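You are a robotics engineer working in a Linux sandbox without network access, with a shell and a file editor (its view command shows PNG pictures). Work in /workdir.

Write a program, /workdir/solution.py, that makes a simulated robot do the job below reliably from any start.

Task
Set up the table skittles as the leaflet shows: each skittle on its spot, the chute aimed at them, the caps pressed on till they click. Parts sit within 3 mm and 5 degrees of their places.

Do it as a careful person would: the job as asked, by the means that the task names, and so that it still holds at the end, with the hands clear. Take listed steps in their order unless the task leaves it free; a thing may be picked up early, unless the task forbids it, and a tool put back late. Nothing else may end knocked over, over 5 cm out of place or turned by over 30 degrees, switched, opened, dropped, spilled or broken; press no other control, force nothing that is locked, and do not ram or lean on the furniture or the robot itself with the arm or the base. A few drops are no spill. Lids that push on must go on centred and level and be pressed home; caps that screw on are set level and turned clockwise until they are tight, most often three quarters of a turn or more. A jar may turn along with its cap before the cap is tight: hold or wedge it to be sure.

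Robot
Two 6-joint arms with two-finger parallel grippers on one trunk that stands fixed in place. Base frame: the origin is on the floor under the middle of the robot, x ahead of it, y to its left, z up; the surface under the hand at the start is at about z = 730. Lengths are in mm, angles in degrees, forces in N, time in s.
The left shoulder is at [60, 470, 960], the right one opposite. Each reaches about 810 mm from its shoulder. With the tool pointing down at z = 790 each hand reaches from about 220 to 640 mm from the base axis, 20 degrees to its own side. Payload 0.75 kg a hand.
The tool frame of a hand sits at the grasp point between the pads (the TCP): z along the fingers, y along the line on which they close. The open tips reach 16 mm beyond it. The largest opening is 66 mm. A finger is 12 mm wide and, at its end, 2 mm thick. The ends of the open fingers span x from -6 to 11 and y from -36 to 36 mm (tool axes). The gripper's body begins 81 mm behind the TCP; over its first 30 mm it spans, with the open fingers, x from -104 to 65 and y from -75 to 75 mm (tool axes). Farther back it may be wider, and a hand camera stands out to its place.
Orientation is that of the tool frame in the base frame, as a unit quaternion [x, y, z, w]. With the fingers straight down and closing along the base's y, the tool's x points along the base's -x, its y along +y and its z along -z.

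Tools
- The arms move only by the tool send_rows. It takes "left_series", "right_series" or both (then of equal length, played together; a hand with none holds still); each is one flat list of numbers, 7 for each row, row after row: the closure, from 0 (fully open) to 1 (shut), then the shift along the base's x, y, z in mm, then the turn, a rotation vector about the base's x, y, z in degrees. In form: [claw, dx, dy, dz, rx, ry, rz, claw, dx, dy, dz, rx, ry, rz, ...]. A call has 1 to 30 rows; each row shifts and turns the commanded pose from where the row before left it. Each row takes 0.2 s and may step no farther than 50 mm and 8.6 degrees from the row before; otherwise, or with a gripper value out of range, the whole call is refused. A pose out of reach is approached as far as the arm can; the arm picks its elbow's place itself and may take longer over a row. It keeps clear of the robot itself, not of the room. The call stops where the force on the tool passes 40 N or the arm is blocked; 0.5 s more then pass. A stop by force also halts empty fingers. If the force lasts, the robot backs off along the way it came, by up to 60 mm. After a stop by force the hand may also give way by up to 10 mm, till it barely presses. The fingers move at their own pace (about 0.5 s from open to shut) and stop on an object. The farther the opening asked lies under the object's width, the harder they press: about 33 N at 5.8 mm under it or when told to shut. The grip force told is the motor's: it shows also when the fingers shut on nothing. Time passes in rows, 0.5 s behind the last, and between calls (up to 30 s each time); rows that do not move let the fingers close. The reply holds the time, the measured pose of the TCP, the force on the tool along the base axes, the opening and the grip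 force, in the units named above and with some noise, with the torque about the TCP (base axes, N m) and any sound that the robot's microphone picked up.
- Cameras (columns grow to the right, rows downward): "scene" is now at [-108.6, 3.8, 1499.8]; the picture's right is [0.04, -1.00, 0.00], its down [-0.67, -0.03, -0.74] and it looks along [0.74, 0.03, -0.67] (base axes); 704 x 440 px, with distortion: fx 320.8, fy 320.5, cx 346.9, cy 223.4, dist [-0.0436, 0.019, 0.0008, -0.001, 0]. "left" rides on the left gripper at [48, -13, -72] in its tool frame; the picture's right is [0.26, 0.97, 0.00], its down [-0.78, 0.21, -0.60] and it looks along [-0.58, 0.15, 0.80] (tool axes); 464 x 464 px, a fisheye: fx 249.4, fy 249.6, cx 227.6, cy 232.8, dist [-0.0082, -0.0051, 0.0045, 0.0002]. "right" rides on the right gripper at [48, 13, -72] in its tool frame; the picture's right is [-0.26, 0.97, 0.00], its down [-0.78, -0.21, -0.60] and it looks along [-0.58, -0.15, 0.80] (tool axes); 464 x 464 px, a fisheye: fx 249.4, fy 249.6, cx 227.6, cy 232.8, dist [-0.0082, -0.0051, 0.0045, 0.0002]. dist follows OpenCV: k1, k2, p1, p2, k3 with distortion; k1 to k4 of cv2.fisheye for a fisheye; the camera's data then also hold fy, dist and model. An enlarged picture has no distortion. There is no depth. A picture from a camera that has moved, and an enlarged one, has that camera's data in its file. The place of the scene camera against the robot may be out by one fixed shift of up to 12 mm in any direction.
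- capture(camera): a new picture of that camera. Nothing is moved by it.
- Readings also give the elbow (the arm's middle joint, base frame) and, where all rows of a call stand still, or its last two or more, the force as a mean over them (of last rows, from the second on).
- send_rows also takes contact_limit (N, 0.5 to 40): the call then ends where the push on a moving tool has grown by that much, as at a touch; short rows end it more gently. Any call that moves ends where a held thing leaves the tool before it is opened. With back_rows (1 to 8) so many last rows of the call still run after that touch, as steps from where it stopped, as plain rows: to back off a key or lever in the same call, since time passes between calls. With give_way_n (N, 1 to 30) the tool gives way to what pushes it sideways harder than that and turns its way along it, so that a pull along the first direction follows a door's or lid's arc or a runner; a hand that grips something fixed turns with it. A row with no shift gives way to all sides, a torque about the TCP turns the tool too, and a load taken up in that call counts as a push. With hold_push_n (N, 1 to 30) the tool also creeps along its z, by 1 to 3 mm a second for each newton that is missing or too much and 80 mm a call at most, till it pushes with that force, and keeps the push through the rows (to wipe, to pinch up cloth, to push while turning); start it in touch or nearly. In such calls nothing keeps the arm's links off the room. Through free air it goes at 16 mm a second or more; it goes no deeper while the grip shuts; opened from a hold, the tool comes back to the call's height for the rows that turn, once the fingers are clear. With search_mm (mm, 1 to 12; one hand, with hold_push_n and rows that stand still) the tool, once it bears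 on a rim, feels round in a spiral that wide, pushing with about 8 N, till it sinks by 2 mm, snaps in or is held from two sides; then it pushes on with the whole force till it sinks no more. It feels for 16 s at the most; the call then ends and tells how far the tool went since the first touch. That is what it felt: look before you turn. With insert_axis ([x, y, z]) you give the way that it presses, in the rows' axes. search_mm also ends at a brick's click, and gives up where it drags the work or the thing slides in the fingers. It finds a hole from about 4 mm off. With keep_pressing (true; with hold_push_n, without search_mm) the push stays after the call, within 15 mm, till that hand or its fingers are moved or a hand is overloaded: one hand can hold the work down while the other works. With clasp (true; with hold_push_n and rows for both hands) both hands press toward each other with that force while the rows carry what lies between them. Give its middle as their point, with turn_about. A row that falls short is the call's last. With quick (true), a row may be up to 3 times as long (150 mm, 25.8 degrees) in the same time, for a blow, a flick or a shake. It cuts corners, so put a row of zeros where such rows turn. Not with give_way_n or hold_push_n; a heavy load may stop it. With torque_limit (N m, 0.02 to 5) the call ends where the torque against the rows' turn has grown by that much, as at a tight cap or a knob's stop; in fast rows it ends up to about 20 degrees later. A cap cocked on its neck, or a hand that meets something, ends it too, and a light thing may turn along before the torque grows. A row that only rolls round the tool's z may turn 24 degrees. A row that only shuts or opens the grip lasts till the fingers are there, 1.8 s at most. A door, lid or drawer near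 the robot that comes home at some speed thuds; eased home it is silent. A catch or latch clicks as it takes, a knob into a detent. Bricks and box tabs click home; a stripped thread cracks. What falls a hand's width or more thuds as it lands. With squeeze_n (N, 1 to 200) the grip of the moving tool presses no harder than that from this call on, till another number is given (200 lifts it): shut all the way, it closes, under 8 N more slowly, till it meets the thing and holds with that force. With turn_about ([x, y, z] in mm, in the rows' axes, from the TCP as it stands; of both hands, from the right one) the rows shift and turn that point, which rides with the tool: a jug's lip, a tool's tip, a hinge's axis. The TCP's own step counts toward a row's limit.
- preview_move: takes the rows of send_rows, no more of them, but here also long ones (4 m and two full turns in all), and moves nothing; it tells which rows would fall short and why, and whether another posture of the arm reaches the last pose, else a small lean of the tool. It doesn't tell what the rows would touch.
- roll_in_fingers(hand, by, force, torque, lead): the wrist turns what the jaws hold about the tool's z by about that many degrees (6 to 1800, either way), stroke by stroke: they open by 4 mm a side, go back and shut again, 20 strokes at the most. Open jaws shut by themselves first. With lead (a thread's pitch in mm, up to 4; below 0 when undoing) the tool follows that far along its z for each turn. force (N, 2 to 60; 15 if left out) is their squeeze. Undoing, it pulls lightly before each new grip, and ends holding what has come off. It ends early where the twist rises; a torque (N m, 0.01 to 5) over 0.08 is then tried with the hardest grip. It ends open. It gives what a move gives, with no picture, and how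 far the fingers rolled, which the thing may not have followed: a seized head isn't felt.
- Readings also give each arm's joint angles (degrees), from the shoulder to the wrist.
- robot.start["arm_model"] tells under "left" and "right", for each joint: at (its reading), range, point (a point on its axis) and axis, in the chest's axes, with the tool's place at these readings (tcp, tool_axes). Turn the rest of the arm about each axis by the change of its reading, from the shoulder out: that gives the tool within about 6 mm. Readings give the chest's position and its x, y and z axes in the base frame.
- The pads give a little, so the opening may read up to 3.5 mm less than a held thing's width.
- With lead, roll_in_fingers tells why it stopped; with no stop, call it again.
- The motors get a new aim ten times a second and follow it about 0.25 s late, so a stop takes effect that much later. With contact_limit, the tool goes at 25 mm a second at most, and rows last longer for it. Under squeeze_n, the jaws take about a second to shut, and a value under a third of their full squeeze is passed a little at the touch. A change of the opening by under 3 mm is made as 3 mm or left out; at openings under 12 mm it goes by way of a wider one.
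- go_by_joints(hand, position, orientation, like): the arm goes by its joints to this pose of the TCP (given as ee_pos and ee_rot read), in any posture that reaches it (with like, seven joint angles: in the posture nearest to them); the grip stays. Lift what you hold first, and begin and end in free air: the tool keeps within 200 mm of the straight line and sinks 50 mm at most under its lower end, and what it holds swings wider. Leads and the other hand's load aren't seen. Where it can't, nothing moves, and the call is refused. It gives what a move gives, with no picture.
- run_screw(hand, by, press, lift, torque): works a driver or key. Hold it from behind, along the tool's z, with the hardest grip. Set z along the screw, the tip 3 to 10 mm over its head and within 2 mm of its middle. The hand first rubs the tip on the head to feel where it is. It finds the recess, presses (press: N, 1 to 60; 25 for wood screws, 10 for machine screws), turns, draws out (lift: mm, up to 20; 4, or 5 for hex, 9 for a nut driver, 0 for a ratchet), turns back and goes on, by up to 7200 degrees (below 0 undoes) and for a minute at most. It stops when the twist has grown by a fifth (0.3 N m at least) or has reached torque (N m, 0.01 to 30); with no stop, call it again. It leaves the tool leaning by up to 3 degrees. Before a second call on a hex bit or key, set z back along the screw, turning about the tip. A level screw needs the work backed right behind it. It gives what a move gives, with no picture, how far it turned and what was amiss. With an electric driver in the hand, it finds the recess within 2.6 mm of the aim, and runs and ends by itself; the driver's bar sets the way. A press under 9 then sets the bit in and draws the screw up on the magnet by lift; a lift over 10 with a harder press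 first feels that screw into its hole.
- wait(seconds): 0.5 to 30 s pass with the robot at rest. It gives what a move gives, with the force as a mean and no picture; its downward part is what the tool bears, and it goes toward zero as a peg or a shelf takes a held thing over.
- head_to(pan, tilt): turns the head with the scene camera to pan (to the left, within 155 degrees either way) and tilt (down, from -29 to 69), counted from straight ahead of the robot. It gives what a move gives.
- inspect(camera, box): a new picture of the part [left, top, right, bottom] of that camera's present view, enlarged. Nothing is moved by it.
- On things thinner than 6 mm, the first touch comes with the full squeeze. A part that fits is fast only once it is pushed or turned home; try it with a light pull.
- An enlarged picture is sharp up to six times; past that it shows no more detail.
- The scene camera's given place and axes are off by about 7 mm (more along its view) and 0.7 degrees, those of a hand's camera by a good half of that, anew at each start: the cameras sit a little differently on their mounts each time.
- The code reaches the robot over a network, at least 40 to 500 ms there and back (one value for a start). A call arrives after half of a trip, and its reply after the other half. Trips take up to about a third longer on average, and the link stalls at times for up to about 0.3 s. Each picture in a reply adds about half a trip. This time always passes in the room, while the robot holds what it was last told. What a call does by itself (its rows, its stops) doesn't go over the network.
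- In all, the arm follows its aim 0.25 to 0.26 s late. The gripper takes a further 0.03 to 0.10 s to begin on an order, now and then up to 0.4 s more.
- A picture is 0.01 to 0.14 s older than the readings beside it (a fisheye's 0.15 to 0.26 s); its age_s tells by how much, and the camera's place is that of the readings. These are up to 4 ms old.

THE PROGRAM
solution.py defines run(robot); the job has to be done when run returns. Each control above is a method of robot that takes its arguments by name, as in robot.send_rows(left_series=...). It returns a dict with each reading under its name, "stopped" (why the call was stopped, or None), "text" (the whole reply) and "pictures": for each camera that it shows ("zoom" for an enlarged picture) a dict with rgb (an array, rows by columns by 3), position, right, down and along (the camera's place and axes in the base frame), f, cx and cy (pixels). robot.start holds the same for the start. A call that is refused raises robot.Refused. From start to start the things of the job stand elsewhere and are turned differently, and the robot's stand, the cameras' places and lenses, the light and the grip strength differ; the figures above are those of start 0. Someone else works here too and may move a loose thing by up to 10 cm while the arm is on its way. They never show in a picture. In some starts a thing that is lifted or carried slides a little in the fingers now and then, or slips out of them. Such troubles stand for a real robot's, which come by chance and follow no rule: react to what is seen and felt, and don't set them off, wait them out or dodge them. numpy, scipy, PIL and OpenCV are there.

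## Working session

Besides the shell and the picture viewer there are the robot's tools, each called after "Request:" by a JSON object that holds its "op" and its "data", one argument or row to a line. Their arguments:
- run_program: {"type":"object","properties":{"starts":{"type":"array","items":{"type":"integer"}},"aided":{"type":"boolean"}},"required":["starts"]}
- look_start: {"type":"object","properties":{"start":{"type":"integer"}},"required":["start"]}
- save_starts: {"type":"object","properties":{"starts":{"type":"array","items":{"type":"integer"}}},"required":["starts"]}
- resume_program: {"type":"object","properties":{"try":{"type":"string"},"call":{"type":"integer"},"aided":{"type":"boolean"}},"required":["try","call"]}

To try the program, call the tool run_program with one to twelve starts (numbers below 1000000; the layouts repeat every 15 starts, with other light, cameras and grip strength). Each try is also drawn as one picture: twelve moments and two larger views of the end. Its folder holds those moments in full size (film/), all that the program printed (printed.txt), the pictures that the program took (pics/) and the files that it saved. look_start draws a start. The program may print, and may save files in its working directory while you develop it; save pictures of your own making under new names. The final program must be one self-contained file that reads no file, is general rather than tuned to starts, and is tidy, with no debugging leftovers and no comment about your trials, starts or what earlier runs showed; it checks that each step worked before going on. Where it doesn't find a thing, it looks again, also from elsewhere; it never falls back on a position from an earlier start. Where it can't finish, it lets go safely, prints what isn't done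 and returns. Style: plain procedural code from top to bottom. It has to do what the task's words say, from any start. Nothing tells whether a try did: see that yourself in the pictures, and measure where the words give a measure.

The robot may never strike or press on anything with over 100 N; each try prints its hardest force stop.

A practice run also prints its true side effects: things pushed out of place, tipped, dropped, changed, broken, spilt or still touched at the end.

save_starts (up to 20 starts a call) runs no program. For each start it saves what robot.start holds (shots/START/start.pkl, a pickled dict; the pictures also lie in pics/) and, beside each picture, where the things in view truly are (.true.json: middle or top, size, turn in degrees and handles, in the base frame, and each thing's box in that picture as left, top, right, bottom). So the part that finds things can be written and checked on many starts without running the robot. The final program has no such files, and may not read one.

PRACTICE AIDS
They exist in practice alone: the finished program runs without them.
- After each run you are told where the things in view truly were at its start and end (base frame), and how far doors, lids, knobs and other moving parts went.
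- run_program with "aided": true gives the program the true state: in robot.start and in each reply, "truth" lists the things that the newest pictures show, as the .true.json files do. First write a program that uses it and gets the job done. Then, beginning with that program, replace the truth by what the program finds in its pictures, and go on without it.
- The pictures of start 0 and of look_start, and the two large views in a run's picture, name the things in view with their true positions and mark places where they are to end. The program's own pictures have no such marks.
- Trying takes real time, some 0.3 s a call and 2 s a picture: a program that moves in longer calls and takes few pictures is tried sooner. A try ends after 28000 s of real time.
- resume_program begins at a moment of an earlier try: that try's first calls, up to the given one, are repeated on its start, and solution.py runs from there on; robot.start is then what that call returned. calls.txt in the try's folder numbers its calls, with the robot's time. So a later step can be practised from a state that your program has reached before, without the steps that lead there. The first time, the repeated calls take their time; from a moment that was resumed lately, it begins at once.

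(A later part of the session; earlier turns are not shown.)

```bash
cd /workdir; cat > mont.py <<'E'
import sys,cv2,numpy as np
out=sys.argv[1]; cols=int(sys.argv[2]); sc=float(sys.argv[3]); fs=sys.argv[4:]
ims=[cv2.imread(f) for f in fs]
ims=[cv2.resize(i,None,fx=sc,fy=sc,interpolation=cv2.INTER_AREA if sc<1 else cv2.INTER_CUBIC) for i in ims]
h=max(i.shape[0] for i in ims); w=max(i.shape[1] for i in ims)
rows=(len(ims)+cols-1)//cols
M=np.zeros((rows*h,cols*w,3),np.uint8)
for k,i in enumerate(ims):
    r,c=divmod(k,cols); M[r*h:r*h+i.shape[0],c*w:c*w+i.shape[1]]=i
    cv2.putText(M,fs[k][-28:],(c*w+3,r*h+12),0,0.4,(0,255,255),1)
cv2.imwrite(out,M)
E
mkdir -p v; python3 mont.py v/a.png 2 1 shots/{0,1,2,3,4,5}/pics/000_scene.png; python3 mont.py v/b.png 3 0.8 shots/{6,7,8,9,10,11,12,13,14}/pics/000_scene.png
python3 - <<'E'
import json,pickle
for s in range(15):
    T={}
    for c in ['scene','right','left']:
        for t in json.load(open(f'shots/{s}/pics/000_{c}.true.json'))['things']:
            T[(t['name'],tuple(t['centre']))]=t
    d=pickle.load(open(f'shots/{s}/start.pkl','rb'))
    print(s,d['head pan, tilt'],d['left_ee_pos'],d['right_ee_pos'])
    for k,t in sorted(T.items()): print('   ',t['name'],t['centre'],t['size'],t['yaw'],t['tilt'])
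E
```

```text
0 [2.2, 42.1] [371.7, 191.8, 990.5] [400.7, -119.3, 966.5]
    cream ball [366.0, -224.0, 744.0] [28.0, 28.0, 28.0] -175.0 0
    cream ball [518.0, -337.0, 744.0] [28.0, 28.0, 28.0] -151.0 0
    green back board [778.0, -389.0, 755.0] [146.0, 18.0, 50.0] 44.0 0
    pale skittle [287.0, 284.0, 766.0] [22.0, 22.0, 72.0] -173.0 0
    pale skittle [362.0, 203.0, 766.0] [22.0, 22.0, 72.0] 10.0 0
    pale skittle [393.0, 139.0, 766.0] [22.0, 22.0, 72.0] -105.0 0
    pale skittle [459.0, 215.0, 766.0] [22.0, 22.0, 72.0] 146.0 0
    pale skittle [463.0, 317.0, 766.0] [22.0, 22.0, 72.0] 124.0 0
    pale skittle [509.0, 290.0, 766.0] [22.0, 22.0, 72.0] -72.0 0
    pale skittle [514.0, 222.0, 766.0] [22.0, 22.0, 72.0] 55.0 0
    pale skittle [585.0, 218.0, 766.0] [22.0, 22.0, 72.0] -116.0 0
    red chute [733.0, 377.0, 762.0] [141.0, 38.0, 64.0] 153.0 0
    red skittle [638.0, 224.0, 766.0] [22.0, 22.0, 72.0] -178.0 0
    side rail [656.0, 55.0, 745.0] [212.0, 18.0, 30.0] -92.0 0
    side rail [663.0, -181.0, 745.0] [212.0, 18.0, 30.0] -92.0 0
    skittle board [525.0, -70.0, 759.0] [440.0, 190.0, 58.0] -90.0 0
1 [-17.6, 57.9] [342.4, 240.5, 1045.0] [346.0, -71.1, 978.2]
    cream ball [469.0, -443.0, 744.0] [28.0, 28.0, 28.0] -122.0 0
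    cream ball [545.0, -519.0, 744.0] [28.0, 28.0, 28.0] 85.0 0
    green back board [668.0, -497.0, 755.0] [146.0, 18.0, 50.0] -93.0 0
    pale skittle [342.0, 95.0, 766.0] [22.0, 22.0, 72.0] -107.0 0
    pale skittle [397.0, 201.0, 766.0] [22.0, 22.0, 72.0] 0.0 0
    pale skittle [442.0, 197.0, 766.0] [22.0, 22.0, 72.0] -118.0 0
    pale skittle [468.0, 253.0, 766.0] [22.0, 22.0, 72.0] -17.0 0
    pale skittle [491.0, 325.0, 766.0] [22.0, 22.0, 72.0] 83.0 0
    pale skittle [504.0, 181.0, 766.0] [22.0, 22.0, 72.0] -83.0 0
    pale skittle [548.0, 304.0, 766.0] [22.0, 22.0, 72.0] -109.0 0
    pale skittle [605.0, 187.0, 766.0] [22.0, 22.0, 72.0] -126.0 0
    red chute [656.0, 291.0, 762.0] [141.0, 38.0, 64.0] -82.0 0
    red skittle [522.0, 243.0, 766.0] [22.0, 22.0, 72.0] -104.0 0
    side rail [656.0, 72.0, 745.0] [212.0, 18.0, 30.0] -84.0 0
    side rail [659.0, -217.0, 745.0] [212.0, 18.0, 30.0] 83.0 0
    skittle board [521.0, -71.0, 759.0] [440.0, 190.0, 58.0] -91.0 0
2 [-5.4, 55.1] [317.0, 158.1, 1047.0] [280.6, -70.5, 945.1]
    cream ball [490.0, -520.0, 744.0] [28.0, 28.0, 28.0] 113.0 0
    cream ball [542.0, -542.0, 744.0] [28.0, 28.0, 28.0] 120.0 0
    green back board [650.0, -314.0, 755.0] [146.0, 18.0, 50.0] 83.0 0
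    pale skittle [318.0, 253.0, 766.0] [22.0, 22.0, 72.0] 33.0 0
    pale skittle [403.0, 230.0, 766.0] [22.0, 22.0, 72.0] -103.0 0
    pale skittle [456.0, 244.0, 766.0] [22.0, 22.0, 72.0] -131.0 0
    pale skittle [462.0, 422.0, 766.0] [22.0, 22.0, 72.0] 17.0 0
    pale skittle [488.0, 191.0, 766.0] [22.0, 22.0, 72.0] 98.0 0
    pale skittle [539.0, 254.0, 766.0] [22.0, 22.0, 72.0] -164.0 0
    pale skittle [545.0, 304.0, 766.0] [22.0, 22.0, 72.0] -14.0 0
    pale skittle [659.0, 174.0, 766.0] [22.0, 22.0, 72.0] -60.0 0
    red chute [679.0, 330.0, 762.0] [141.0, 38.0, 64.0] -58.0 0
    red skittle [593.0, 231.0, 766.0] [22.0, 22.0, 72.0] -10.0 0
    side rail [628.0, -46.0, 745.0] [212.0, 18.0, 30.0] -72.0 0
    side rail [771.0, -410.0, 745.0] [212.0, 18.0, 30.0] -105.0 0
    skittle board [430.0, -71.0, 759.0] [440.0, 190.0, 58.0] 78.0 0
3 [-9.1, 60.7] [311.8, 168.7, 1075.1] [325.8, -138.3, 1014.6]
    cream ball [393.0, -215.0, 744.0] [28.0, 28.0, 28.0] 101.0 0
    cream ball [771.0, -396.0, 744.0] [28.0, 28.0, 28.0] 130.0 0
    green back board [713.0, -519.0, 755.0] [146.0, 18.0, 50.0] -34.0 0
    pale skittle [300.0, 19.0, 766.0] [22.0, 22.0, 72.0] 89.0 0
    pale skittle [323.0, 168.0, 766.0] [22.0, 22.0, 72.0] 72.0 0
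    pale skittle [387.0, 192.0, 766.0] [22.0, 22.0, 72.0] -62.0 0
    pale skittle [463.0, 182.0, 766.0] [22.0, 22.0, 72.0] -97.0 0
    pale skittle [507.0, 345.0, 766.0] [22.0, 22.0, 72.0] -66.0 0
    pale skittle [508.0, 244.0, 766.0] [22.0, 22.0, 72.0] -116.0 0
    pale skittle [537.0, 191.0, 766.0] [22.0, 22.0, 72.0] -83.0 0
    pale skittle [622.0, 214.0, 766.0] [22.0, 22.0, 72.0] -59.0 0
    red chute [621.0, 342.0, 762.0] [141.0, 38.0, 64.0] -96.0 0
    red skittle [515.0, 291.0, 766.0] [22.0, 22.0, 72.0] -102.0 0
    side rail [677.0, -202.0, 745.0] [212.0, 18.0, 30.0] -91.0 0
    side rail [739.0, 317.0, 745.0] [212.0, 18.0, 30.0] -67.0 0
    skittle board [531.0, -76.0, 759.0] [440.0, 190.0, 58.0] -90.0 0
4 [-4.0, 55.0] [325.5, 139.2, 1052.6] [280.4, -73.8, 1042.5]
    cream ball [294.0, -181.0, 744.0] [28.0, 28.0, 28.0] 113.0 0
    cream ball [663.0, -438.0, 744.0] [28.0, 28.0, 28.0] -84.0 0
    green back board [485.0, -526.0, 755.0] [146.0, 18.0, 50.0] -30.0 0
    pale skittle [330.0, 261.0, 766.0] [22.0, 22.0, 72.0] 126.0 0
    pale skittle [372.0, 136.0, 766.0] [22.0, 22.0, 72.0] 178.0 0
    pale skittle [378.0, 193.0, 766.0] [22.0, 22.0, 72.0] 160.0 0
    pale skittle [390.0, 302.0, 766.0] [22.0, 22.0, 72.0] 163.0 0
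    pale skittle [501.0, 195.0, 766.0] [22.0, 22.0, 72.0] -82.0 0
    pale skittle [578.0, 284.0, 766.0] [22.0, 22.0, 72.0] -88.0 0
    pale skittle [591.0, 397.0, 766.0] [22.0, 22.0, 72.0] 177.0 0
    pale skittle [594.0, 201.0, 766.0] [22.0, 22.0, 72.0] -85.0 0
    red chute [732.0, 378.0, 762.0] [141.0, 38.0, 64.0] -132.0 0
    red skittle [676.0, 256.0, 766.0] [22.0, 22.0, 72.0] 44.0 0
    side rail [648.0, 66.0, 745.0] [212.0, 18.0, 30.0] -93.0 0
    side rail [650.0, -231.0, 745.0] [212.0, 18.0, 30.0] -95.0 0
    skittle board [518.0, -70.0, 759.0] [440.0, 190.0, 58.0] -90.0 0
5 [6.5, 52.5] [268.3, 111.3, 1067.9] [338.1, -106.0, 1025.2]
    cream ball [483.0, -401.0, 744.0] [28.0, 28.0, 28.0] 163.0 0
    cream ball [691.0, -340.0, 744.0] [28.0, 28.0, 28.0] -4.0 0
    green back board [702.0, -473.0, 755.0] [146.0, 18.0, 50.0] -49.0 0
    pale skittle [298.0, 272.0, 766.0] [22.0, 22.0, 72.0] 22.0 0
    pale skittle [368.0, 163.0, 766.0] [22.0, 22.0, 72.0] -2.0 0
    pale skittle [428.0, 245.0, 766.0] [22.0, 22.0, 72.0] -114.0 0
    pale skittle [480.0, 419.0, 766.0] [22.0, 22.0, 72.0] -115.0 0
    pale skittle [493.0, 212.0, 766.0] [22.0, 22.0, 72.0] 89.0 0
    pale skittle [495.0, 352.0, 766.0] [22.0, 22.0, 72.0] 179.0 0
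    pale skittle [625.0, 98.0, 766.0] [22.0, 22.0, 72.0] -123.0 0
    pale skittle [638.0, 169.0, 766.0] [22.0, 22.0, 72.0] -95.0 0
    red chute [634.0, 299.0, 762.0] [141.0, 38.0, 64.0] -86.0 0
    red skittle [527.0, 259.0, 766.0] [22.0, 22.0, 72.0] 17.0 0
    side rail [542.0, 37.0, 745.0] [212.0, 18.0, 30.0] -100.0 0
    side rail [640.0, -76.0, 745.0] [212.0, 18.0, 30.0] 88.0 0
    skittle board [393.0, -99.0, 759.0] [440.0, 190.0, 58.0] 90.0 0
6 [-8.5, 52.7] [402.5, 214.0, 978.9] [342.0, -90.9, 1005.5]
    cream ball [467.0, -526.0, 744.0] [28.0, 28.0, 28.0] 152.0 0
    cream ball [746.0, -407.0, 744.0] [28.0, 28.0, 28.0] -167.0 0
    green back board [386.0, -461.0, 755.0] [146.0, 18.0, 50.0] -122.0 0
    pale skittle [306.0, 394.0, 766.0] [22.0, 22.0, 72.0] -156.0 0
    pale skittle [380.0, 262.0, 766.0] [22.0, 22.0, 72.0] -21.0 0
    pale skittle [400.0, 189.0, 766.0] [22.0, 22.0, 72.0] -118.0 0
    pale skittle [442.0, 252.0, 766.0] [22.0, 22.0, 72.0] -86.0 0
    pale skittle [500.0, 261.0, 766.0] [22.0, 22.0, 72.0] 91.0 0
    pale skittle [508.0, 215.0, 766.0] [22.0, 22.0, 72.0] -72.0 0
    pale skittle [550.0, 342.0, 766.0] [22.0, 22.0, 72.0] -63.0 0
    pale skittle [590.0, 288.0, 766.0] [22.0, 22.0, 72.0] 179.0 0
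    red chute [720.0, 282.0, 762.0] [141.0, 38.0, 64.0] -17.0 0
    red skittle [593.0, 213.0, 766.0] [22.0, 22.0, 72.0] -75.0 0
    side rail [649.0, 60.0, 745.0] [212.0, 18.0, 30.0] -94.0 0
    side rail [650.0, -192.0, 745.0] [212.0, 18.0, 30.0] -80.0 0
    skittle board [419.0, -85.0, 759.0] [440.0, 190.0, 58.0] -71.0 0
7 [-0.5, 45.5] [471.1, 328.6, 973.0] [330.8, -125.6, 989.1]
    cream ball [383.0, -392.0, 744.0] [28.0, 28.0, 28.0] 3.0 0
    cream ball [625.0, -365.0, 744.0] [28.0, 28.0, 28.0] -81.0 0
    green back board [687.0, -423.0, 755.0] [146.0, 18.0, 50.0] 89.0 0
    pale skittle [298.0, 204.0, 766.0] [22.0, 22.0, 72.0] -152.0 0
    pale skittle [322.0, 89.0, 766.0] [22.0, 22.0, 72.0] -119.0 0
    pale skittle [440.0, 387.0, 766.0] [22.0, 22.0, 72.0] 63.0 0
    pale skittle [447.0, 204.0, 766.0] [22.0, 22.0, 72.0] -3.0 0
    pale skittle [502.0, 312.0, 766.0] [22.0, 22.0, 72.0] 158.0 0
    pale skittle [503.0, 242.0, 766.0] [22.0, 22.0, 72.0] 88.0 0
    pale skittle [566.0, 349.0, 766.0] [22.0, 22.0, 72.0] -147.0 0
    pale skittle [572.0, 197.0, 766.0] [22.0, 22.0, 72.0] 166.0 0
    red chute [680.0, 277.0, 762.0] [141.0, 38.0, 64.0] -145.0 0
    red skittle [647.0, 185.0, 766.0] [22.0, 22.0, 72.0] -98.0 0
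    side rail [631.0, 38.0, 745.0] [212.0, 18.0, 30.0] -88.0 0
    side rail [663.0, -206.0, 745.0] [212.0, 18.0, 30.0] -93.0 0
    skittle board [489.0, -78.0, 759.0] [440.0, 190.0, 58.0] -87.0 0
8 [1.1, 47.2] [404.8, 232.9, 1023.0] [333.7, -116.3, 1005.7]
    cream ball [438.0, -433.0, 744.0] [28.0, 28.0, 28.0] 171.0 0
    cream ball [659.0, -484.0, 744.0] [28.0, 28.0, 28.0] 136.0 0
    green back board [715.0, -359.0, 755.0] [146.0, 18.0, 50.0] -151.0 0
    pale skittle [357.0, 342.0, 766.0] [22.0, 22.0, 72.0] -98.0 0
    pale skittle [370.0, 390.0, 766.0] [22.0, 22.0, 72.0] -50.0 0
    pale skittle [380.0, 226.0, 766.0] [22.0, 22.0, 72.0] 36.0 0
    pale skittle [393.0, 170.0, 766.0] [22.0, 22.0, 72.0] -119.0 0
    pale skittle [435.0, 177.0, 766.0] [22.0, 22.0, 72.0] -178.0 0
    pale skittle [453.0, 269.0, 766.0] [22.0, 22.0, 72.0] -32.0 0
    pale skittle [477.0, 345.0, 766.0] [22.0, 22.0, 72.0] 90.0 0
    pale skittle [596.0, 234.0, 766.0] [22.0, 22.0, 72.0] -88.0 0
    red chute [658.0, 365.0, 762.0] [141.0, 38.0, 64.0] -140.0 0
    red skittle [507.0, 247.0, 766.0] [22.0, 22.0, 72.0] 146.0 0
    side rail [652.0, -147.0, 745.0] [212.0, 18.0, 30.0] -90.0 0
    side rail [654.0, 80.0, 745.0] [212.0, 18.0, 30.0] -79.0 0
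    skittle board [472.0, -100.0, 759.0] [440.0, 190.0, 58.0] -89.0 0
9 [-2.4, 50.6] [412.5, 200.5, 978.2] [280.1, -74.1, 1057.8]
    cream ball [658.0, -372.0, 744.0] [28.0, 28.0, 28.0] -89.0 0
    cream ball [692.0, -428.0, 744.0] [28.0, 28.0, 28.0] -120.0 0
    green back board [279.0, -387.0, 755.0] [146.0, 18.0, 50.0] -96.0 0
    pale skittle [298.0, 94.0, 766.0] [22.0, 22.0, 72.0] -90.0 0
    pale skittle [306.0, 186.0, 766.0] [22.0, 22.0, 72.0] -74.0 0
    pale skittle [321.0, 267.0, 766.0] [22.0, 22.0, 72.0] -93.0 0
    pale skittle [436.0, 213.0, 766.0] [22.0, 22.0, 72.0] -83.0 0
    pale skittle [498.0, 213.0, 766.0] [22.0, 22.0, 72.0] -179.0 0
    pale skittle [516.0, 303.0, 766.0] [22.0, 22.0, 72.0] -140.0 0
    pale skittle [564.0, 222.0, 766.0] [22.0, 22.0, 72.0] 9.0 0
    pale skittle [606.0, 326.0, 766.0] [22.0, 22.0, 72.0] -25.0 0
    red chute [749.0, 365.0, 762.0] [141.0, 38.0, 64.0] -36.0 0
    red skittle [637.0, 213.0, 766.0] [22.0, 22.0, 72.0] 23.0 0
    side rail [661.0, 55.0, 745.0] [212.0, 18.0, 30.0] -90.0 0
    side rail [666.0, -226.0, 745.0] [212.0, 18.0, 30.0] -86.0 0
    skittle board [523.0, -71.0, 759.0] [440.0, 190.0, 58.0] -88.0 0
10 [-5.7, 49.3] [358.0, 216.3, 1053.0] [339.5, -99.7, 987.1]
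    cream ball [304.0, -459.0, 744.0] [28.0, 28.0, 28.0] 150.0 0
    cream ball [518.0, -446.0, 744.0] [28.0, 28.0, 28.0] 77.0 0
    green back board [735.0, -424.0, 755.0] [146.0, 18.0, 50.0] 37.0 0
    pale skittle [366.0, 202.0, 766.0] [22.0, 22.0, 72.0] 24.0 0
    pale skittle [408.0, 282.0, 766.0] [22.0, 22.0, 72.0] 100.0 0
    pale skittle [515.0, 187.0, 766.0] [22.0, 22.0, 72.0] -104.0 0
    pale skittle [515.0, 361.0, 766.0] [22.0, 22.0, 72.0] 117.0 0
    pale skittle [561.0, 403.0, 766.0] [22.0, 22.0, 72.0] -91.0 0
    pale skittle [610.0, 322.0, 766.0] [22.0, 22.0, 72.0] -165.0 0
    pale skittle [656.0, 370.0, 766.0] [22.0, 22.0, 72.0] -18.0 0
    pale skittle [662.0, 163.0, 766.0] [22.0, 22.0, 72.0] -41.0 0
    red chute [749.0, 352.0, 762.0] [141.0, 38.0, 64.0] -84.0 0
    red skittle [488.0, 233.0, 766.0] [22.0, 22.0, 72.0] -36.0 0
    side rail [599.0, 63.0, 745.0] [212.0, 18.0, 30.0] -98.0 0
    side rail [658.0, -187.0, 745.0] [212.0, 18.0, 30.0] -85.0 0
    skittle board [410.0, -90.0, 759.0] [440.0, 190.0, 58.0] -102.0 0
11 [-17.4, 58.3] [317.4, 158.5, 1039.3] [329.7, -129.8, 1029.6]
    cream ball [333.0, -131.0, 744.0] [28.0, 28.0, 28.0] 65.0 0
    cream ball [726.0, -314.0, 744.0] [28.0, 28.0, 28.0] -88.0 0
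    green back board [710.0, -374.0, 755.0] [146.0, 18.0, 50.0] 178.0 0
    pale skittle [363.0, 172.0, 766.0] [22.0, 22.0, 72.0] 77.0 0
    pale skittle [421.0, 256.0, 766.0] [22.0, 22.0, 72.0] -37.0 0
    pale skittle [433.0, 334.0, 766.0] [22.0, 22.0, 72.0] 164.0 0
    pale skittle [441.0, 379.0, 766.0] [22.0, 22.0, 72.0] -114.0 0
    pale skittle [500.0, 188.0, 766.0] [22.0, 22.0, 72.0] -96.0 0
    pale skittle [529.0, 298.0, 766.0] [22.0, 22.0, 72.0] -114.0 0
    pale skittle [537.0, 372.0, 766.0] [22.0, 22.0, 72.0] -71.0 0
    pale skittle [581.0, 226.0, 766.0] [22.0, 22.0, 72.0] -105.0 0
    red chute [724.0, 261.0, 762.0] [141.0, 38.0, 64.0] -61.0 0
    red skittle [632.0, 334.0, 766.0] [22.0, 22.0, 72.0] -147.0 0
    side rail [660.0, -195.0, 745.0] [212.0, 18.0, 30.0] -90.0 0
    side rail [660.0, 55.0, 745.0] [212.0, 18.0, 30.0] -90.0 0
    skittle board [523.0, -63.0, 759.0] [440.0, 190.0, 58.0] -91.0 0
12 [-6.4, 51.2] [305.7, 179.8, 1076.0] [339.8, -98.2, 1024.7]
    cream ball [573.0, -501.0, 744.0] [28.0, 28.0, 28.0] -135.0 0
    cream ball [749.0, -458.0, 744.0] [28.0, 28.0, 28.0] -177.0 0
    green back board [394.0, -490.0, 755.0] [146.0, 18.0, 50.0] 3.0 0
    pale skittle [293.0, 207.0, 766.0] [22.0, 22.0, 72.0] -38.0 0
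    pale skittle [343.0, 237.0, 766.0] [22.0, 22.0, 72.0] -78.0 0
    pale skittle [443.0, 205.0, 766.0] [22.0, 22.0, 72.0] -102.0 0
    pale skittle [460.0, 262.0, 766.0] [22.0, 22.0, 72.0] -14.0 0
    pale skittle [507.0, 307.0, 766.0] [22.0, 22.0, 72.0] -89.0 0
    pale skittle [549.0, 200.0, 766.0] [22.0, 22.0, 72.0] -88.0 0
    pale skittle [576.0, 142.0, 766.0] [22.0, 22.0, 72.0] 106.0 0
    pale skittle [576.0, 276.0, 766.0] [22.0, 22.0, 72.0] -107.0 0
    red chute [678.0, 298.0, 762.0] [141.0, 38.0, 64.0] 63.0 0
    red skittle [503.0, 221.0, 766.0] [22.0, 22.0, 72.0] -106.0 0
    side rail [567.0, -157.0, 745.0] [212.0, 18.0, 30.0] -104.0 0
    side rail [629.0, 91.0, 745.0] [212.0, 18.0, 30.0] -95.0 0
    skittle board [415.0, -60.0, 759.0] [440.0, 190.0, 58.0] -92.0 0
13 [5.4, 48.8] [315.7, 159.9, 1035.1] [333.5, -118.3, 1026.1]
    cream ball [328.0, -320.0, 744.0] [28.0, 28.0, 28.0] -148.0 0
    cream ball [503.0, -441.0, 744.0] [28.0, 28.0, 28.0] -65.0 0
    green back board [756.0, -376.0, 755.0] [146.0, 18.0, 50.0] -157.0 0
    pale skittle [286.0, 225.0, 766.0] [22.0, 22.0, 72.0] -156.0 0
    pale skittle [369.0, 49.0, 766.0] [22.0, 22.0, 72.0] -77.0 0
    pale skittle [403.0, 215.0, 766.0] [22.0, 22.0, 72.0] -7.0 0
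    pale skittle [411.0, 261.0, 766.0] [22.0, 22.0, 72.0] -29.0 0
    pale skittle [482.0, 253.0, 766.0] [22.0, 22.0, 72.0] -143.0 0
    pale skittle [504.0, 341.0, 766.0] [22.0, 22.0, 72.0] -115.0 0
    pale skittle [575.0, 199.0, 766.0] [22.0, 22.0, 72.0] -115.0 0
    pale skittle [604.0, 245.0, 766.0] [22.0, 22.0, 72.0] -100.0 0
    red chute [706.0, 307.0, 762.0] [141.0, 38.0, 64.0] 62.0 0
    red skittle [557.0, 243.0, 766.0] [22.0, 22.0, 72.0] 95.0 0
    side rail [657.0, 75.0, 745.0] [212.0, 18.0, 30.0] -90.0 0
    side rail [665.0, -195.0, 745.0] [212.0, 18.0, 30.0] -94.0 0
    skittle board [516.0, -86.0, 759.0] [440.0, 190.0, 58.0] -91.0 0
14 [0.7, 41.0] [323.1, 145.9, 1041.1] [270.2, -105.5, 1069.4]
    cream ball [356.0, -225.0, 744.0] [28.0, 28.0, 28.0] -113.0 0
    cream ball [485.0, -362.0, 744.0] [28.0, 28.0, 28.0] 9.0 0
    green back board [740.0, -443.0, 755.0] [146.0, 18.0, 50.0] 124.0 0
    pale skittle [322.0, 225.0, 766.0] [22.0, 22.0, 72.0] -175.0 0
    pale skittle [401.0, 33.0, 766.0] [22.0, 22.0, 72.0] -132.0 0
    pale skittle [442.0, 342.0, 766.0] [22.0, 22.0, 72.0] 40.0 0
    pale skittle [489.0, 285.0, 766.0] [22.0, 22.0, 72.0] -106.0 0
    pale skittle [522.0, 179.0, 766.0] [22.0, 22.0, 72.0] -97.0 0
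    pale skittle [529.0, 233.0, 766.0] [22.0, 22.0, 72.0] -90.0 0
    pale skittle [535.0, 295.0, 766.0] [22.0, 22.0, 72.0] 2.0 0
    pale skittle [577.0, 234.0, 766.0] [22.0, 22.0, 72.0] 147.0 0
    red chute [698.0, 300.0, 762.0] [141.0, 38.0, 64.0] -2.0 0
    red skittle [643.0, 219.0, 766.0] [22.0, 22.0, 72.0] 84.0 0
    side rail [657.0, -199.0, 745.0] [212.0, 18.0, 30.0] -92.0 0
    side rail [660.0, 55.0, 745.0] [212.0, 18.0, 30.0] -90.0 0
    skittle board [525.0, -70.0, 759.0] [440.0, 190.0, 58.0] -90.0 0
```

View /workdir/v/a.png

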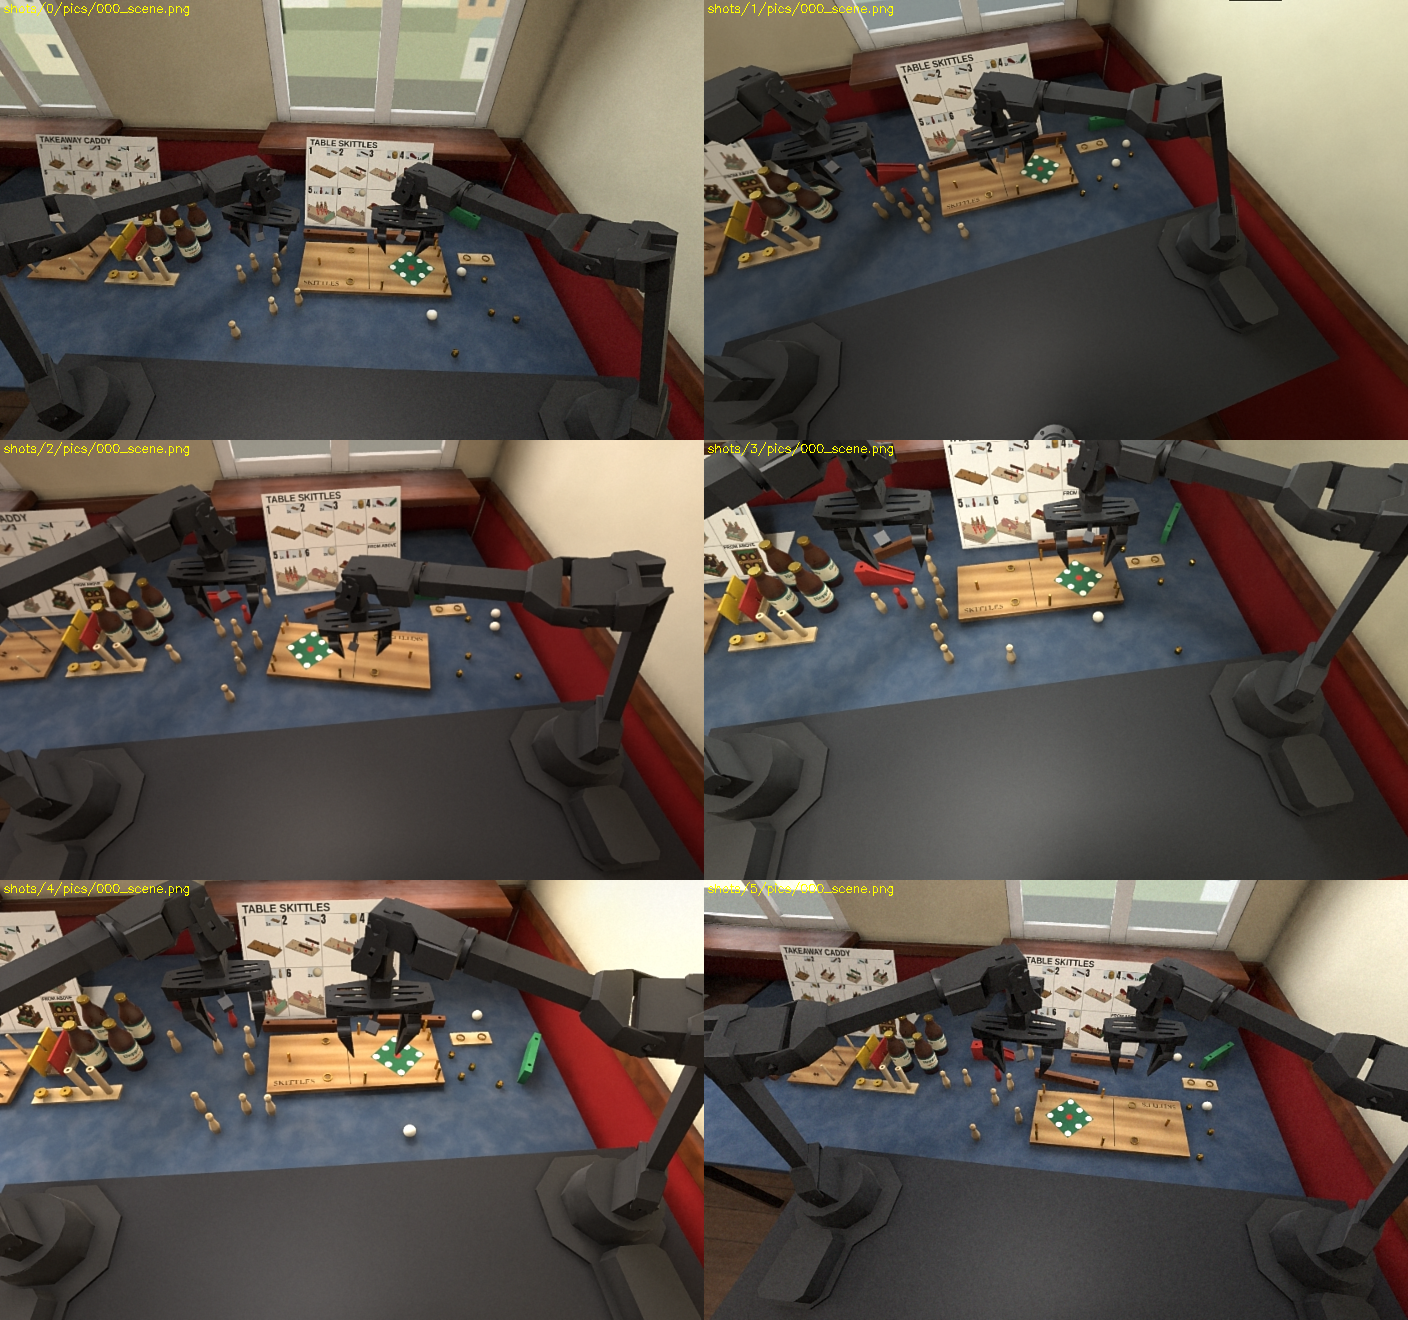

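View /workdir/v/b.png

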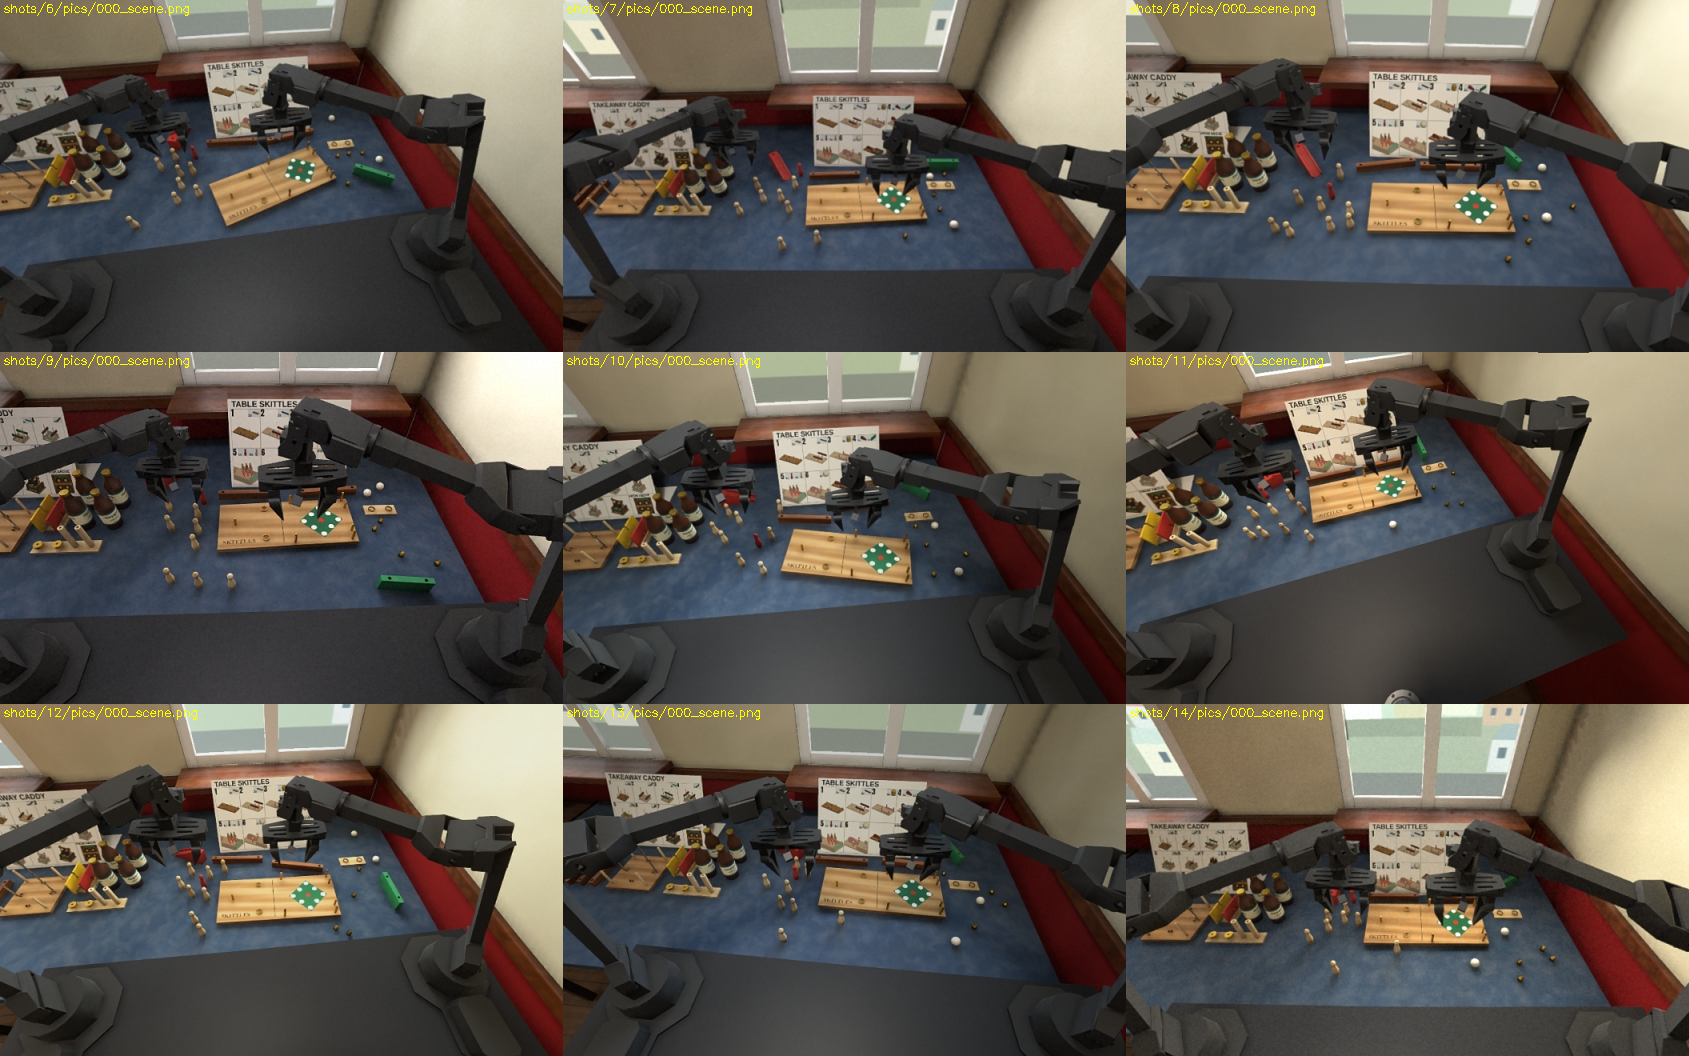

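```bash
cd /workdir; cat > solution.py <<'E'
import numpy as np, cv2, pickle
def run(robot):
    s=robot.start
    print(s.get('truth'))
    L=np.array(s['left_ee_pos']);R=np.array(s['right_ee_pos'])
    dl=(np.array([300,480,1050])-L)/12; dr=(np.array([300,-520,1050])-R)/12
    r=robot.send_rows(left_series=[0,*dl,0,0,0]*12,right_series=[0,*dr,0,0,0]*12)
    print(r['text'], r.keys(), r['pictures'].keys())
    r=robot.head_to(pan=-5,tilt=42)
    print(r['text'], r['pictures'].keys())
    r=robot.capture(camera='scene')
    print(r['text'])
    for b in [(275,130,405,230),(275,130,345,190),(335,130,405,190),(275,175,345,235),(335,175,405,235),(255,215,435,315),(255,230,355,305),(335,230,435,305),(410,190,530,290),(410,270,530,370),(170,190,290,290)]:
        r=robot.inspect(camera='scene',box=list(b))
        p=r['pictures']['zoom']
        print(r['text'],{k:(v if k!='rgb' else v.shape) for k,v in p.items()})
    print(r.get('truth'))
E
```

```text
(no output)
```

Request:
{"op": "run_program", "data": {
  "starts": [0],
  "aided": true
}}

```text
start 0: the program ran to its end; ended at 5 s after 14 calls; force stops 0; side effects: none; picture: runs/003_start0/film.png
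truly, at the start (base frame, mm): skittle board middle [525.0, -70.0, 759.0], turned -90.0 degrees; side rail middle [656.0, 55.0, 745.0], turned -92.0 degrees; side rail middle [663.0, -181.0, 745.0], turned -92.0 degrees; green back board middle [778.0, -389.0, 755.0], turned 44.0 degrees; red chute middle [733.0, 377.0, 762.0], turned 153.0 degrees; pale skittle middle [514.0, 222.0, 766.0], turned 55.0 degrees; pale skittle middle [459.0, 215.0, 766.0], turned 146.0 degrees; pale skittle middle [463.0, 317.0, 766.0], turned 124.0 degrees; pale skittle middle [585.0, 218.0, 766.0], turned -116.0 degrees; red skittle middle [638.0, 224.0, 766.0], turned -178.0 degrees; pale skittle middle [509.0, 290.0, 766.0], turned -72.0 degrees; pale skittle middle [362.0, 203.0, 766.0], turned 10.0 degrees; pale skittle middle [393.0, 139.0, 766.0], turned -105.0 degrees; pale skittle middle [287.0, 284.0, 766.0], turned -173.0 degrees; cream ball middle [518.0, -337.0, 744.0], turned -151.0 degrees; cream ball middle [366.0, -224.0, 744.0], turned -175.0 degrees
truly, at the end (base frame, mm): skittle board middle [525.0, -70.0, 759.0], turned -90.0 degrees; side rail middle [656.0, 55.0, 745.0], turned -92.0 degrees; side rail middle [663.0, -181.0, 745.0], turned -92.0 degrees; green back board middle [778.0, -389.0, 755.0], turned 44.0 degrees; red chute middle [733.0, 377.0, 762.0], turned 153.0 degrees; pale skittle middle [514.0, 222.0, 766.0], turned 55.0 degrees; pale skittle middle [459.0, 215.0, 766.0], turned 146.0 degrees; pale skittle middle [463.0, 317.0, 766.0], turned 124.0 degrees; pale skittle middle [585.0, 218.0, 766.0], turned -116.0 degrees; red skittle middle [638.0, 224.0, 766.0], turned -178.0 degrees; pale skittle middle [509.0, 290.0, 766.0], turned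 -72.0 degrees; pale skittle middle [362.0, 203.0, 766.0], turned 10.0 degrees; pale skittle middle [393.0, 139.0, 766.0], turned -105.0 degrees; pale skittle middle [287.0, 284.0, 766.0], turned -173.0 degrees; cream ball middle [518.0, -337.0, 744.0], turned -151.0 degrees; cream ball middle [366.0, -224.0, 744.0], turned -175.0 degrees
4, 1499.8]), 'right': array([-0.0855, -0.9963,  0.    ]), 'down': array([-0.6678,  0.0573, -0.7421]), 'along': array([ 0.7394, -0.0634, -0.6703]), 'f': 1399.5, 'cx': 866.2, 'cy': 147.6, 'age_s': 0.025, 'rgb': (442, 704, 3)}
[{'name': 'skittle board', 'centre': [525.0, -70.0, 759.0], 'size': [440.0, 190.0, 58.0], 'yaw': -90.0, 'tilt': 0, 'foot_top_z': [730.0, 788.0]}, {'name': 'side rail', 'centre': [656.0, 55.0, 745.0], 'size': [212.0, 18.0, 30.0], 'yaw': -92.0, 'tilt': 0, 'foot_top_z': [730.0, 760.0]}, {'name': 'side rail', 'centre': [663.0, -181.0, 745.0], 'size': [212.0, 18.0, 30.0], 'yaw': -92.0, 'tilt': 0, 'foot_top_z': [730.0, 760.0]}, {'name': 'green back board', 'centre': [778.0, -389.0, 755.0], 'size': [146.0, 18.0, 50.0], 'yaw': 44.0, 'tilt': 0, 'foot_top_z': [730.0, 780.0]}, {'name': 'red chute', 'centre': [733.0, 377.0, 762.0], 'size': [141.0, 38.0, 64.0], 'yaw': 153.0, 'tilt': 0, 'foot_top_z': [730.0, 794.0]}, {'name': 'pale skittle', 'centre': [514.0, 222.0, 766.0], 'size': [22.0, 22.0, 72.0], 'yaw': 55.0, 'tilt': 0, 'foot_top_z': [730.0, 802.0]}, {'name': 'pale skittle', 'centre': [459.0, 215.0, 766.0], 'size': [22.0, 22.0, 72.0], 'yaw': 146.0, 'tilt': 0, 'foot_top_z': [730.0, 802.0]}, {'name': 'pale skittle', 'centre': [463.0, 317.0, 766.0], 'size': [22.0, 22.0, 72.0], 'yaw': 124.0, 'tilt': 0, 'foot_top_z': [730.0, 802.0]}, {'name': 'pale skittle', 'centre': [585.0, 218.0, 766.0], 'size': [22.0, 22.0, 72.0], 'yaw': -116.0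, 'tilt': 0, 'foot_top_z': [730.0, 802.0]}, {'name': 'red skittle', 'centre': [638.0, 224.0, 766.0], 'size': [22.0, 22.0, 72.0], 'yaw': -178.0, 'tilt': 0, 'foot_top_z': [730.0, 802.0]}, {'name': 'pale skittle', 'centre': [509.0, 290.0, 766.0], 'size': [22.0, 22.0, 72.0], 'yaw': -72.0, 'tilt': 0, 'foot_top_z': [730.0, 802.0]}, {'name': 'pale skittle', 'centre': [362.0, 203.0, 766.0], 'size': [22.0, 22.0, 72.0], 'yaw': 10.0, 'tilt': 0, 'foot_top_z': [730.0, 802.0]}, {'name': 'pale skittle', 'centre': [393.0, 139.0, 766.0], 'size': [22.0, 22.0, 72.0], 'yaw': -105.0, 'tilt': 0, 'foot_top_z': [730.0, 802.0]}, {'name': 'pale skittle', 'centre': [287.0, 284.0, 766.0], 'size': [22.0, 22.0, 72.0], 'yaw': -173.0, 'tilt': 0, 'foot_top_z': [730.0, 802.0]}, {'name': 'cream ball', 'centre': [518.0, -337.0, 744.0], 'size': [28.0, 28.0, 28.0], 'yaw': -151.0, 'tilt': 0, 'foot_top_z': [730.0, 758.0]}, {'name': 'cream ball', 'centre': [366.0, -224.0, 744.0], 'size': [28.0, 28.0, 28.0], 'yaw': -175.0, 'tilt': 0, 'foot_top_z': [730.0, 758.0]}]
```

```bash
cd /workdir; ls -R runs/003_start0; cat runs/003_start0/calls.txt; cut -c1-700 runs/003_start0/printed.txt | head -70
```

```text
runs/003_start0:
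calls.txt
film
film.png
pics
printed.txt
solution.py

runs/003_start0/film:
00_0s.png
01_0s.png
02_0s.png
03_4s.png
04_4s.png
05_4s.png
06_4s.png
07_4s.png
08_4s.png
09_5s.png
10_5s.png
11_5s.png

runs/003_start0/pics:
000_left.json
000_left.png
000_right.json
000_right.png
000_scene.json
000_scene.png
003_scene.json
003_scene.png
004_zoom.json
004_zoom.png
005_zoom.json
005_zoom.png
006_zoom.json
006_zoom.png
007_zoom.json
007_zoom.png
008_zoom.json
008_zoom.png
009_zoom.json
009_zoom.png
010_zoom.json
010_zoom.png
011_zoom.json
011_zoom.png
012_zoom.json
012_zoom.png
013_zoom.json
013_zoom.png
014_zoom.json
014_zoom.png
1 3.0 s send_rows
2 4.1 s head_to
3 4.2 s capture
4 4.2 s inspect
5 4.3 s inspect
6 4.4 s inspect
7 4.5 s inspect
8 4.6 s inspect
9 4.7 s inspect
10 4.8 s inspect
11 4.8 s inspect
12 4.9 s inspect
13 5.0 s inspect
14 5.1 s inspect
[{'name': 'skittle board', 'centre': [525.0, -70.0, 759.0], 'size': [440.0, 190.0, 58.0], 'yaw': -90.0, 'tilt': 0, 'foot_top_z': [730.0, 788.0]}, {'name': 'side rail', 'centre': [656.0, 55.0, 745.0], 'size': [212.0, 18.0, 30.0], 'yaw': -92.0, 'tilt': 0, 'foot_top_z': [730.0, 760.0]}, {'name': 'side rail', 'centre': [663.0, -181.0, 745.0], 'size': [212.0, 18.0, 30.0], 'yaw': -92.0, 'tilt': 0, 'foot_top_z': [730.0, 760.0]}, {'name': 'green back board', 'centre': [778.0, -389.0, 755.0], 'size': [146.0, 18.0, 50.0], 'yaw': 44.0, 'tilt': 0, 'foot_top_z': [730.0, 780.0]}, {'name': 'red chute', 'centre': [733.0, 377.0, 762.0], 'size': [141.0, 38.0, 64.0], 'yaw': 153.0, 'tilt': 0, 'foot_top_z': [730
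time_s: 3.0
left_ee_pos: [304.6, 478.2, 1054.1]
left_ee_rot: [0.001, 1.0, -0.004, -0.003]
left_wrist_force: [2.3, -0.3, 1.9]
left_wrist_torque: [0.04, -0.1, 0.02]
left_opening: 66.0
left_gripper_force: 0.1
left_joint angles: [-2.3, -21.4, 0.0, 112.8, 0.4, 89.0, -2.5]
left_elbow: [5.9, 467.9, 1261.0]
right_ee_pos: [301.5, -519.0, 1052.3]
right_ee_rot: [-0.002, 1.0, 0.006, -0.013]
right_wrist_force: [0.3, -0.6, -1.4]
right_wrist_torque: [-0.02, -0.08, -0.07]
right_opening: 66.0
right_gripper_force: 0.1
right_joint angles: [-11.8, -20.2, 0.0, 112.1, 0.4, 89.7, -12.0]
right_elbow: [13.2, -460.0, 1262.2]
left joints allow a turn about the tool's z of: [170.0, -170.0]
right joints allow a turn about the tool's z of: [180.0, -160.0]
chest position: [-0.0, 0.2, 960.0]
chest axes: [[1.0, 0.0, 0.0], [0.0, 1.0, 0.0], [0.0, 0.0, 1.0]]
head pan, tilt: [2.2, 42.1] dict_keys(['stopped', 'text', 'time_s', 'left_ee_pos', 'left_ee_rot', 'left_wrist_force', 'left_wrist_torque', 'left_opening', 'left_gripper_force', 'left_joint angles', 'left_elbow', 'right_ee_pos', 'right_ee_rot', 'right_wrist_force', 'right_wrist_torque', 'right_opening', 'right_gripper_force', 'right_joint angles', 'right_elbow', "left joints allow a turn about the tool's z of", "right joints allow a turn about the tool's z of", 'chest position', 'chest axes', 'head pan, tilt', 'truth', 'pictures']) dict_keys([])
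time_s: 4.1
left_ee_pos: [303.6, 479.3, 1053.9]
left_ee_rot: [0.001, 1.0, -0.004, -0.004]
left_wrist_force: [2.8, 0.0, 0.8]
left_wrist_torque: [0.01, -0.12, 0.01]
left_opening: 66.0
left_gripper_force: 0.0
left_joint angles: [-2.5, -21.4, 0.0, 112.8, 0.4, 89.2, -2.6]
left_elbow: [5.9, 467.9, 1261.0]
right_ee_pos: [301.4, -520.4, 1052.8]
right_ee_rot: [-0.001, 1.0, 0.007, -0.012]
right_wrist_force: [1.1, 0.4, -2.4]
right_wrist_torque: [-0.01, -0.05, -0.02]
right_opening: 66.0
right_gripper_force: 0.0
right_joint angles: [-12.1, -20.2, 0.0, 112.1, 0.4, 89.8, -12.3]
right_elbow: [13.2, -460.0, 1262.2]
chest position: [-0.0, 0.2, 960.0]
chest axes: [[1.0, 0.0, 0.0], [0.0, 1.0, 0.0], [0.0, 0.0, 1.0]]
head pan, tilt: [-4.9, 42.1] dict_keys([])
taken
4.39 times; it has an f, cx and cy of its own {'position': array([-108.9,   -8.4, 1499.8]), 'right': array([-0.0855, -0.9963,  0.    ]), 'down': array([-0.6678,  0.0573, -0.7421]), 'along': array([ 0.7394, -0.0634, -0.6703]), 'f': 1407.8, 'cx': 382.2, 'cy': 412.7, 'age_s': 0.019, 'rgb': (442, 704, 3)}
7.28 times; it has an f, cx and cy of its own {'position': array([-108.9,   -8.4, 1499.8]), 'right': array([-0.0855, -0.9963,  0.    ]), 'down': array([-0.6678,  0.0573, -0.7421]), 'along': array([ 0.7394, -0.0634, -0.6703]), 'f': 2336.5, 'cx': 621.7, 'cy': 685.0, 'age_s': 0.042, 'rgb': (442, 704, 3)}
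7.28 times; it has an f, cx and cy of its own {'position': array([-108.9,   -8.4, 1499.8]), 'right': array([-0.0855, -0.9963,  0.    ]), 'down': array([-0.6678,  0.0573, -0.7421]), 'along': array([ 0.7394, -0.0634, -0.6703]), 'f': 2336.5, 'cx': 182.6, 'cy': 685.0, 'age_s': 0.022, 'rgb': (442, 704, 3)}
7.33 times; it has an f, cx and cy of its own {'position': array([-108.9,   -8.4, 1499.8]), 'right': array([-0.0855, -0.9963,  0.    ]), 'down': array([-0.6678,  0.0573, -0.7421]), 'along': array([ 0.7394, -0.0634, -0.6703]), 'f': 2352.8, 'cx': 623.0, 'cy': 356.3, 'age_s': 0.046, 'rgb': (442, 704, 3)}
7.33 times; it has an f, cx and cy of its own {'position': array([-108.9,   -8.4, 1499.8]), 'right': array([-0.0855, -0.9963,  0.    ]), 'down': array([-0.6678,  0.0573, -0.7421]), 'along': array([ 0.7394, -0.0634, -0.6703]), 'f': 2352.8, 'cx': 181.7, 'cy': 356.3, 'age_s': 0.036, 'rgb': (442, 704, 3)}
3.89 times; it has an f, cx and cy of its own {'position': array([-108.9,   -8.4, 1499.8]), 'right': array([-0.0855, -0.9963,  0.    ]), 'down': array([-0.6678,  0.0573, -0.7421]), 'along': array([ 0.7394, -0.0634, -0.6703]), 'f': 1246.8, 'cx': 358.9, 'cy': 57.9, 'age_s': 0.027, 'rgb': (442, 704, 3)}
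5.85 times; it has an f, cx and cy of its own {'position': array([-108.9,   -8.4, 1499.8]), 'right': array([-0.0855, -0.9963,  0.    ]), 'down': array([-0.6678,  0.0573, -0.7421]), 'along': array([ 0.7394, -0.0634, -0.6703]), 'f': 1877.5, 'cx': 598.1, 'cy': -38.6, 'age_s': 0.04, 'rgb': (442, 704, 3)}
5.85 times; it has an f, cx and cy of its own {'position': array([-108.9,   -8.4, 1499.8]), 'right': array([-0.0855, -0.9963,  0.    ]), 'down': array([-0.6678,  0.0573, -0.7421]), 'along': array([ 0.7394, -0.0634, -0.6703]), 'f': 1875.4, 'cx': 127.4, 'cy': -38.5, 'age_s': 0.031, 'rgb': (442, 704, 3)}
4.35 times; it has an f, cx and cy of its own {'position': array([-108.9,   -8.4, 1499.8]), 'right': array([-0.0855, -0.9963,  0.    ]), 'down': array([-0.6678,  0.0573, -0.7421]), 'along': array([ 0.7394, -0.0634, -0.6703]), 'f': 1394.9, 'cx': -189.9, 'cy': 147.8, 'age_s': 0.021, 'rgb': (442, 704, 3)}
4.30 times; it has an f, cx and cy of its own {'position': array([-108.9,   -8.4, 1499.8]), 'right': array([-0.0855, -0.9963,  0.    ]), 'down': array([-0.6678,  0.0573, -0.7421]), 'along': array([ 0.7394, -0.0634, -0.6703]), 'f': 1380.0, 'cx': -185.9, 'cy': -201.1, 'age_s': 0.044, 'rgb': (442, 704, 3)}
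4.36 times; it has an f, cx and cy of its own {'position': array([-108.9,   -8.4, 1499.8]), 'right': array([-0.0855, -0.9963,  0.    ]), 'down': array([-0.6678,  0.0573, -0.7421]), 'along': array([ 0.7394, -0.0634, -0.6703]), 'f': 1399.5, 'cx': 866.2, 'cy': 147.6, 'age_s': 0.025, 'rgb': (442, 704, 3)}
[{'name': 'skittle board', 'centre': [525.0, -70.0, 759.0], 'size': [440.0, 190.0, 58.0], 'yaw': -90.0, 'tilt': 0, 'foot_top_z': [730.0, 788.0]}, {'name': 'side rail', 'centre': [656.0, 55.0, 745.0], 'size': [212.0, 18.0, 30.0], 'yaw': -92.0, 'tilt': 0, 'foot_top_z': [730.0, 760.0]}, {'name': 'side rail', 'centre': [663.0, -181.0, 745.0], 'size': [212.0, 18.0, 30.0], 'yaw': -92.0, 'tilt': 0, 'foot_top_z': [730.0, 760.0]}, {'name': 'green back board', 'centre': [778.0, -389.0, 755.0], 'size': [146.0, 18.0, 50.0], 'yaw': 44.0, 'tilt': 0, 'foot_top_z': [730.0, 780.0]}, {'name': 'red chute', 'centre': [733.0, 377.0, 762.0], 'size': [141.0, 38.0, 64.0], 'yaw': 153.0, 'tilt': 0, 'foot_top_z': [730
```

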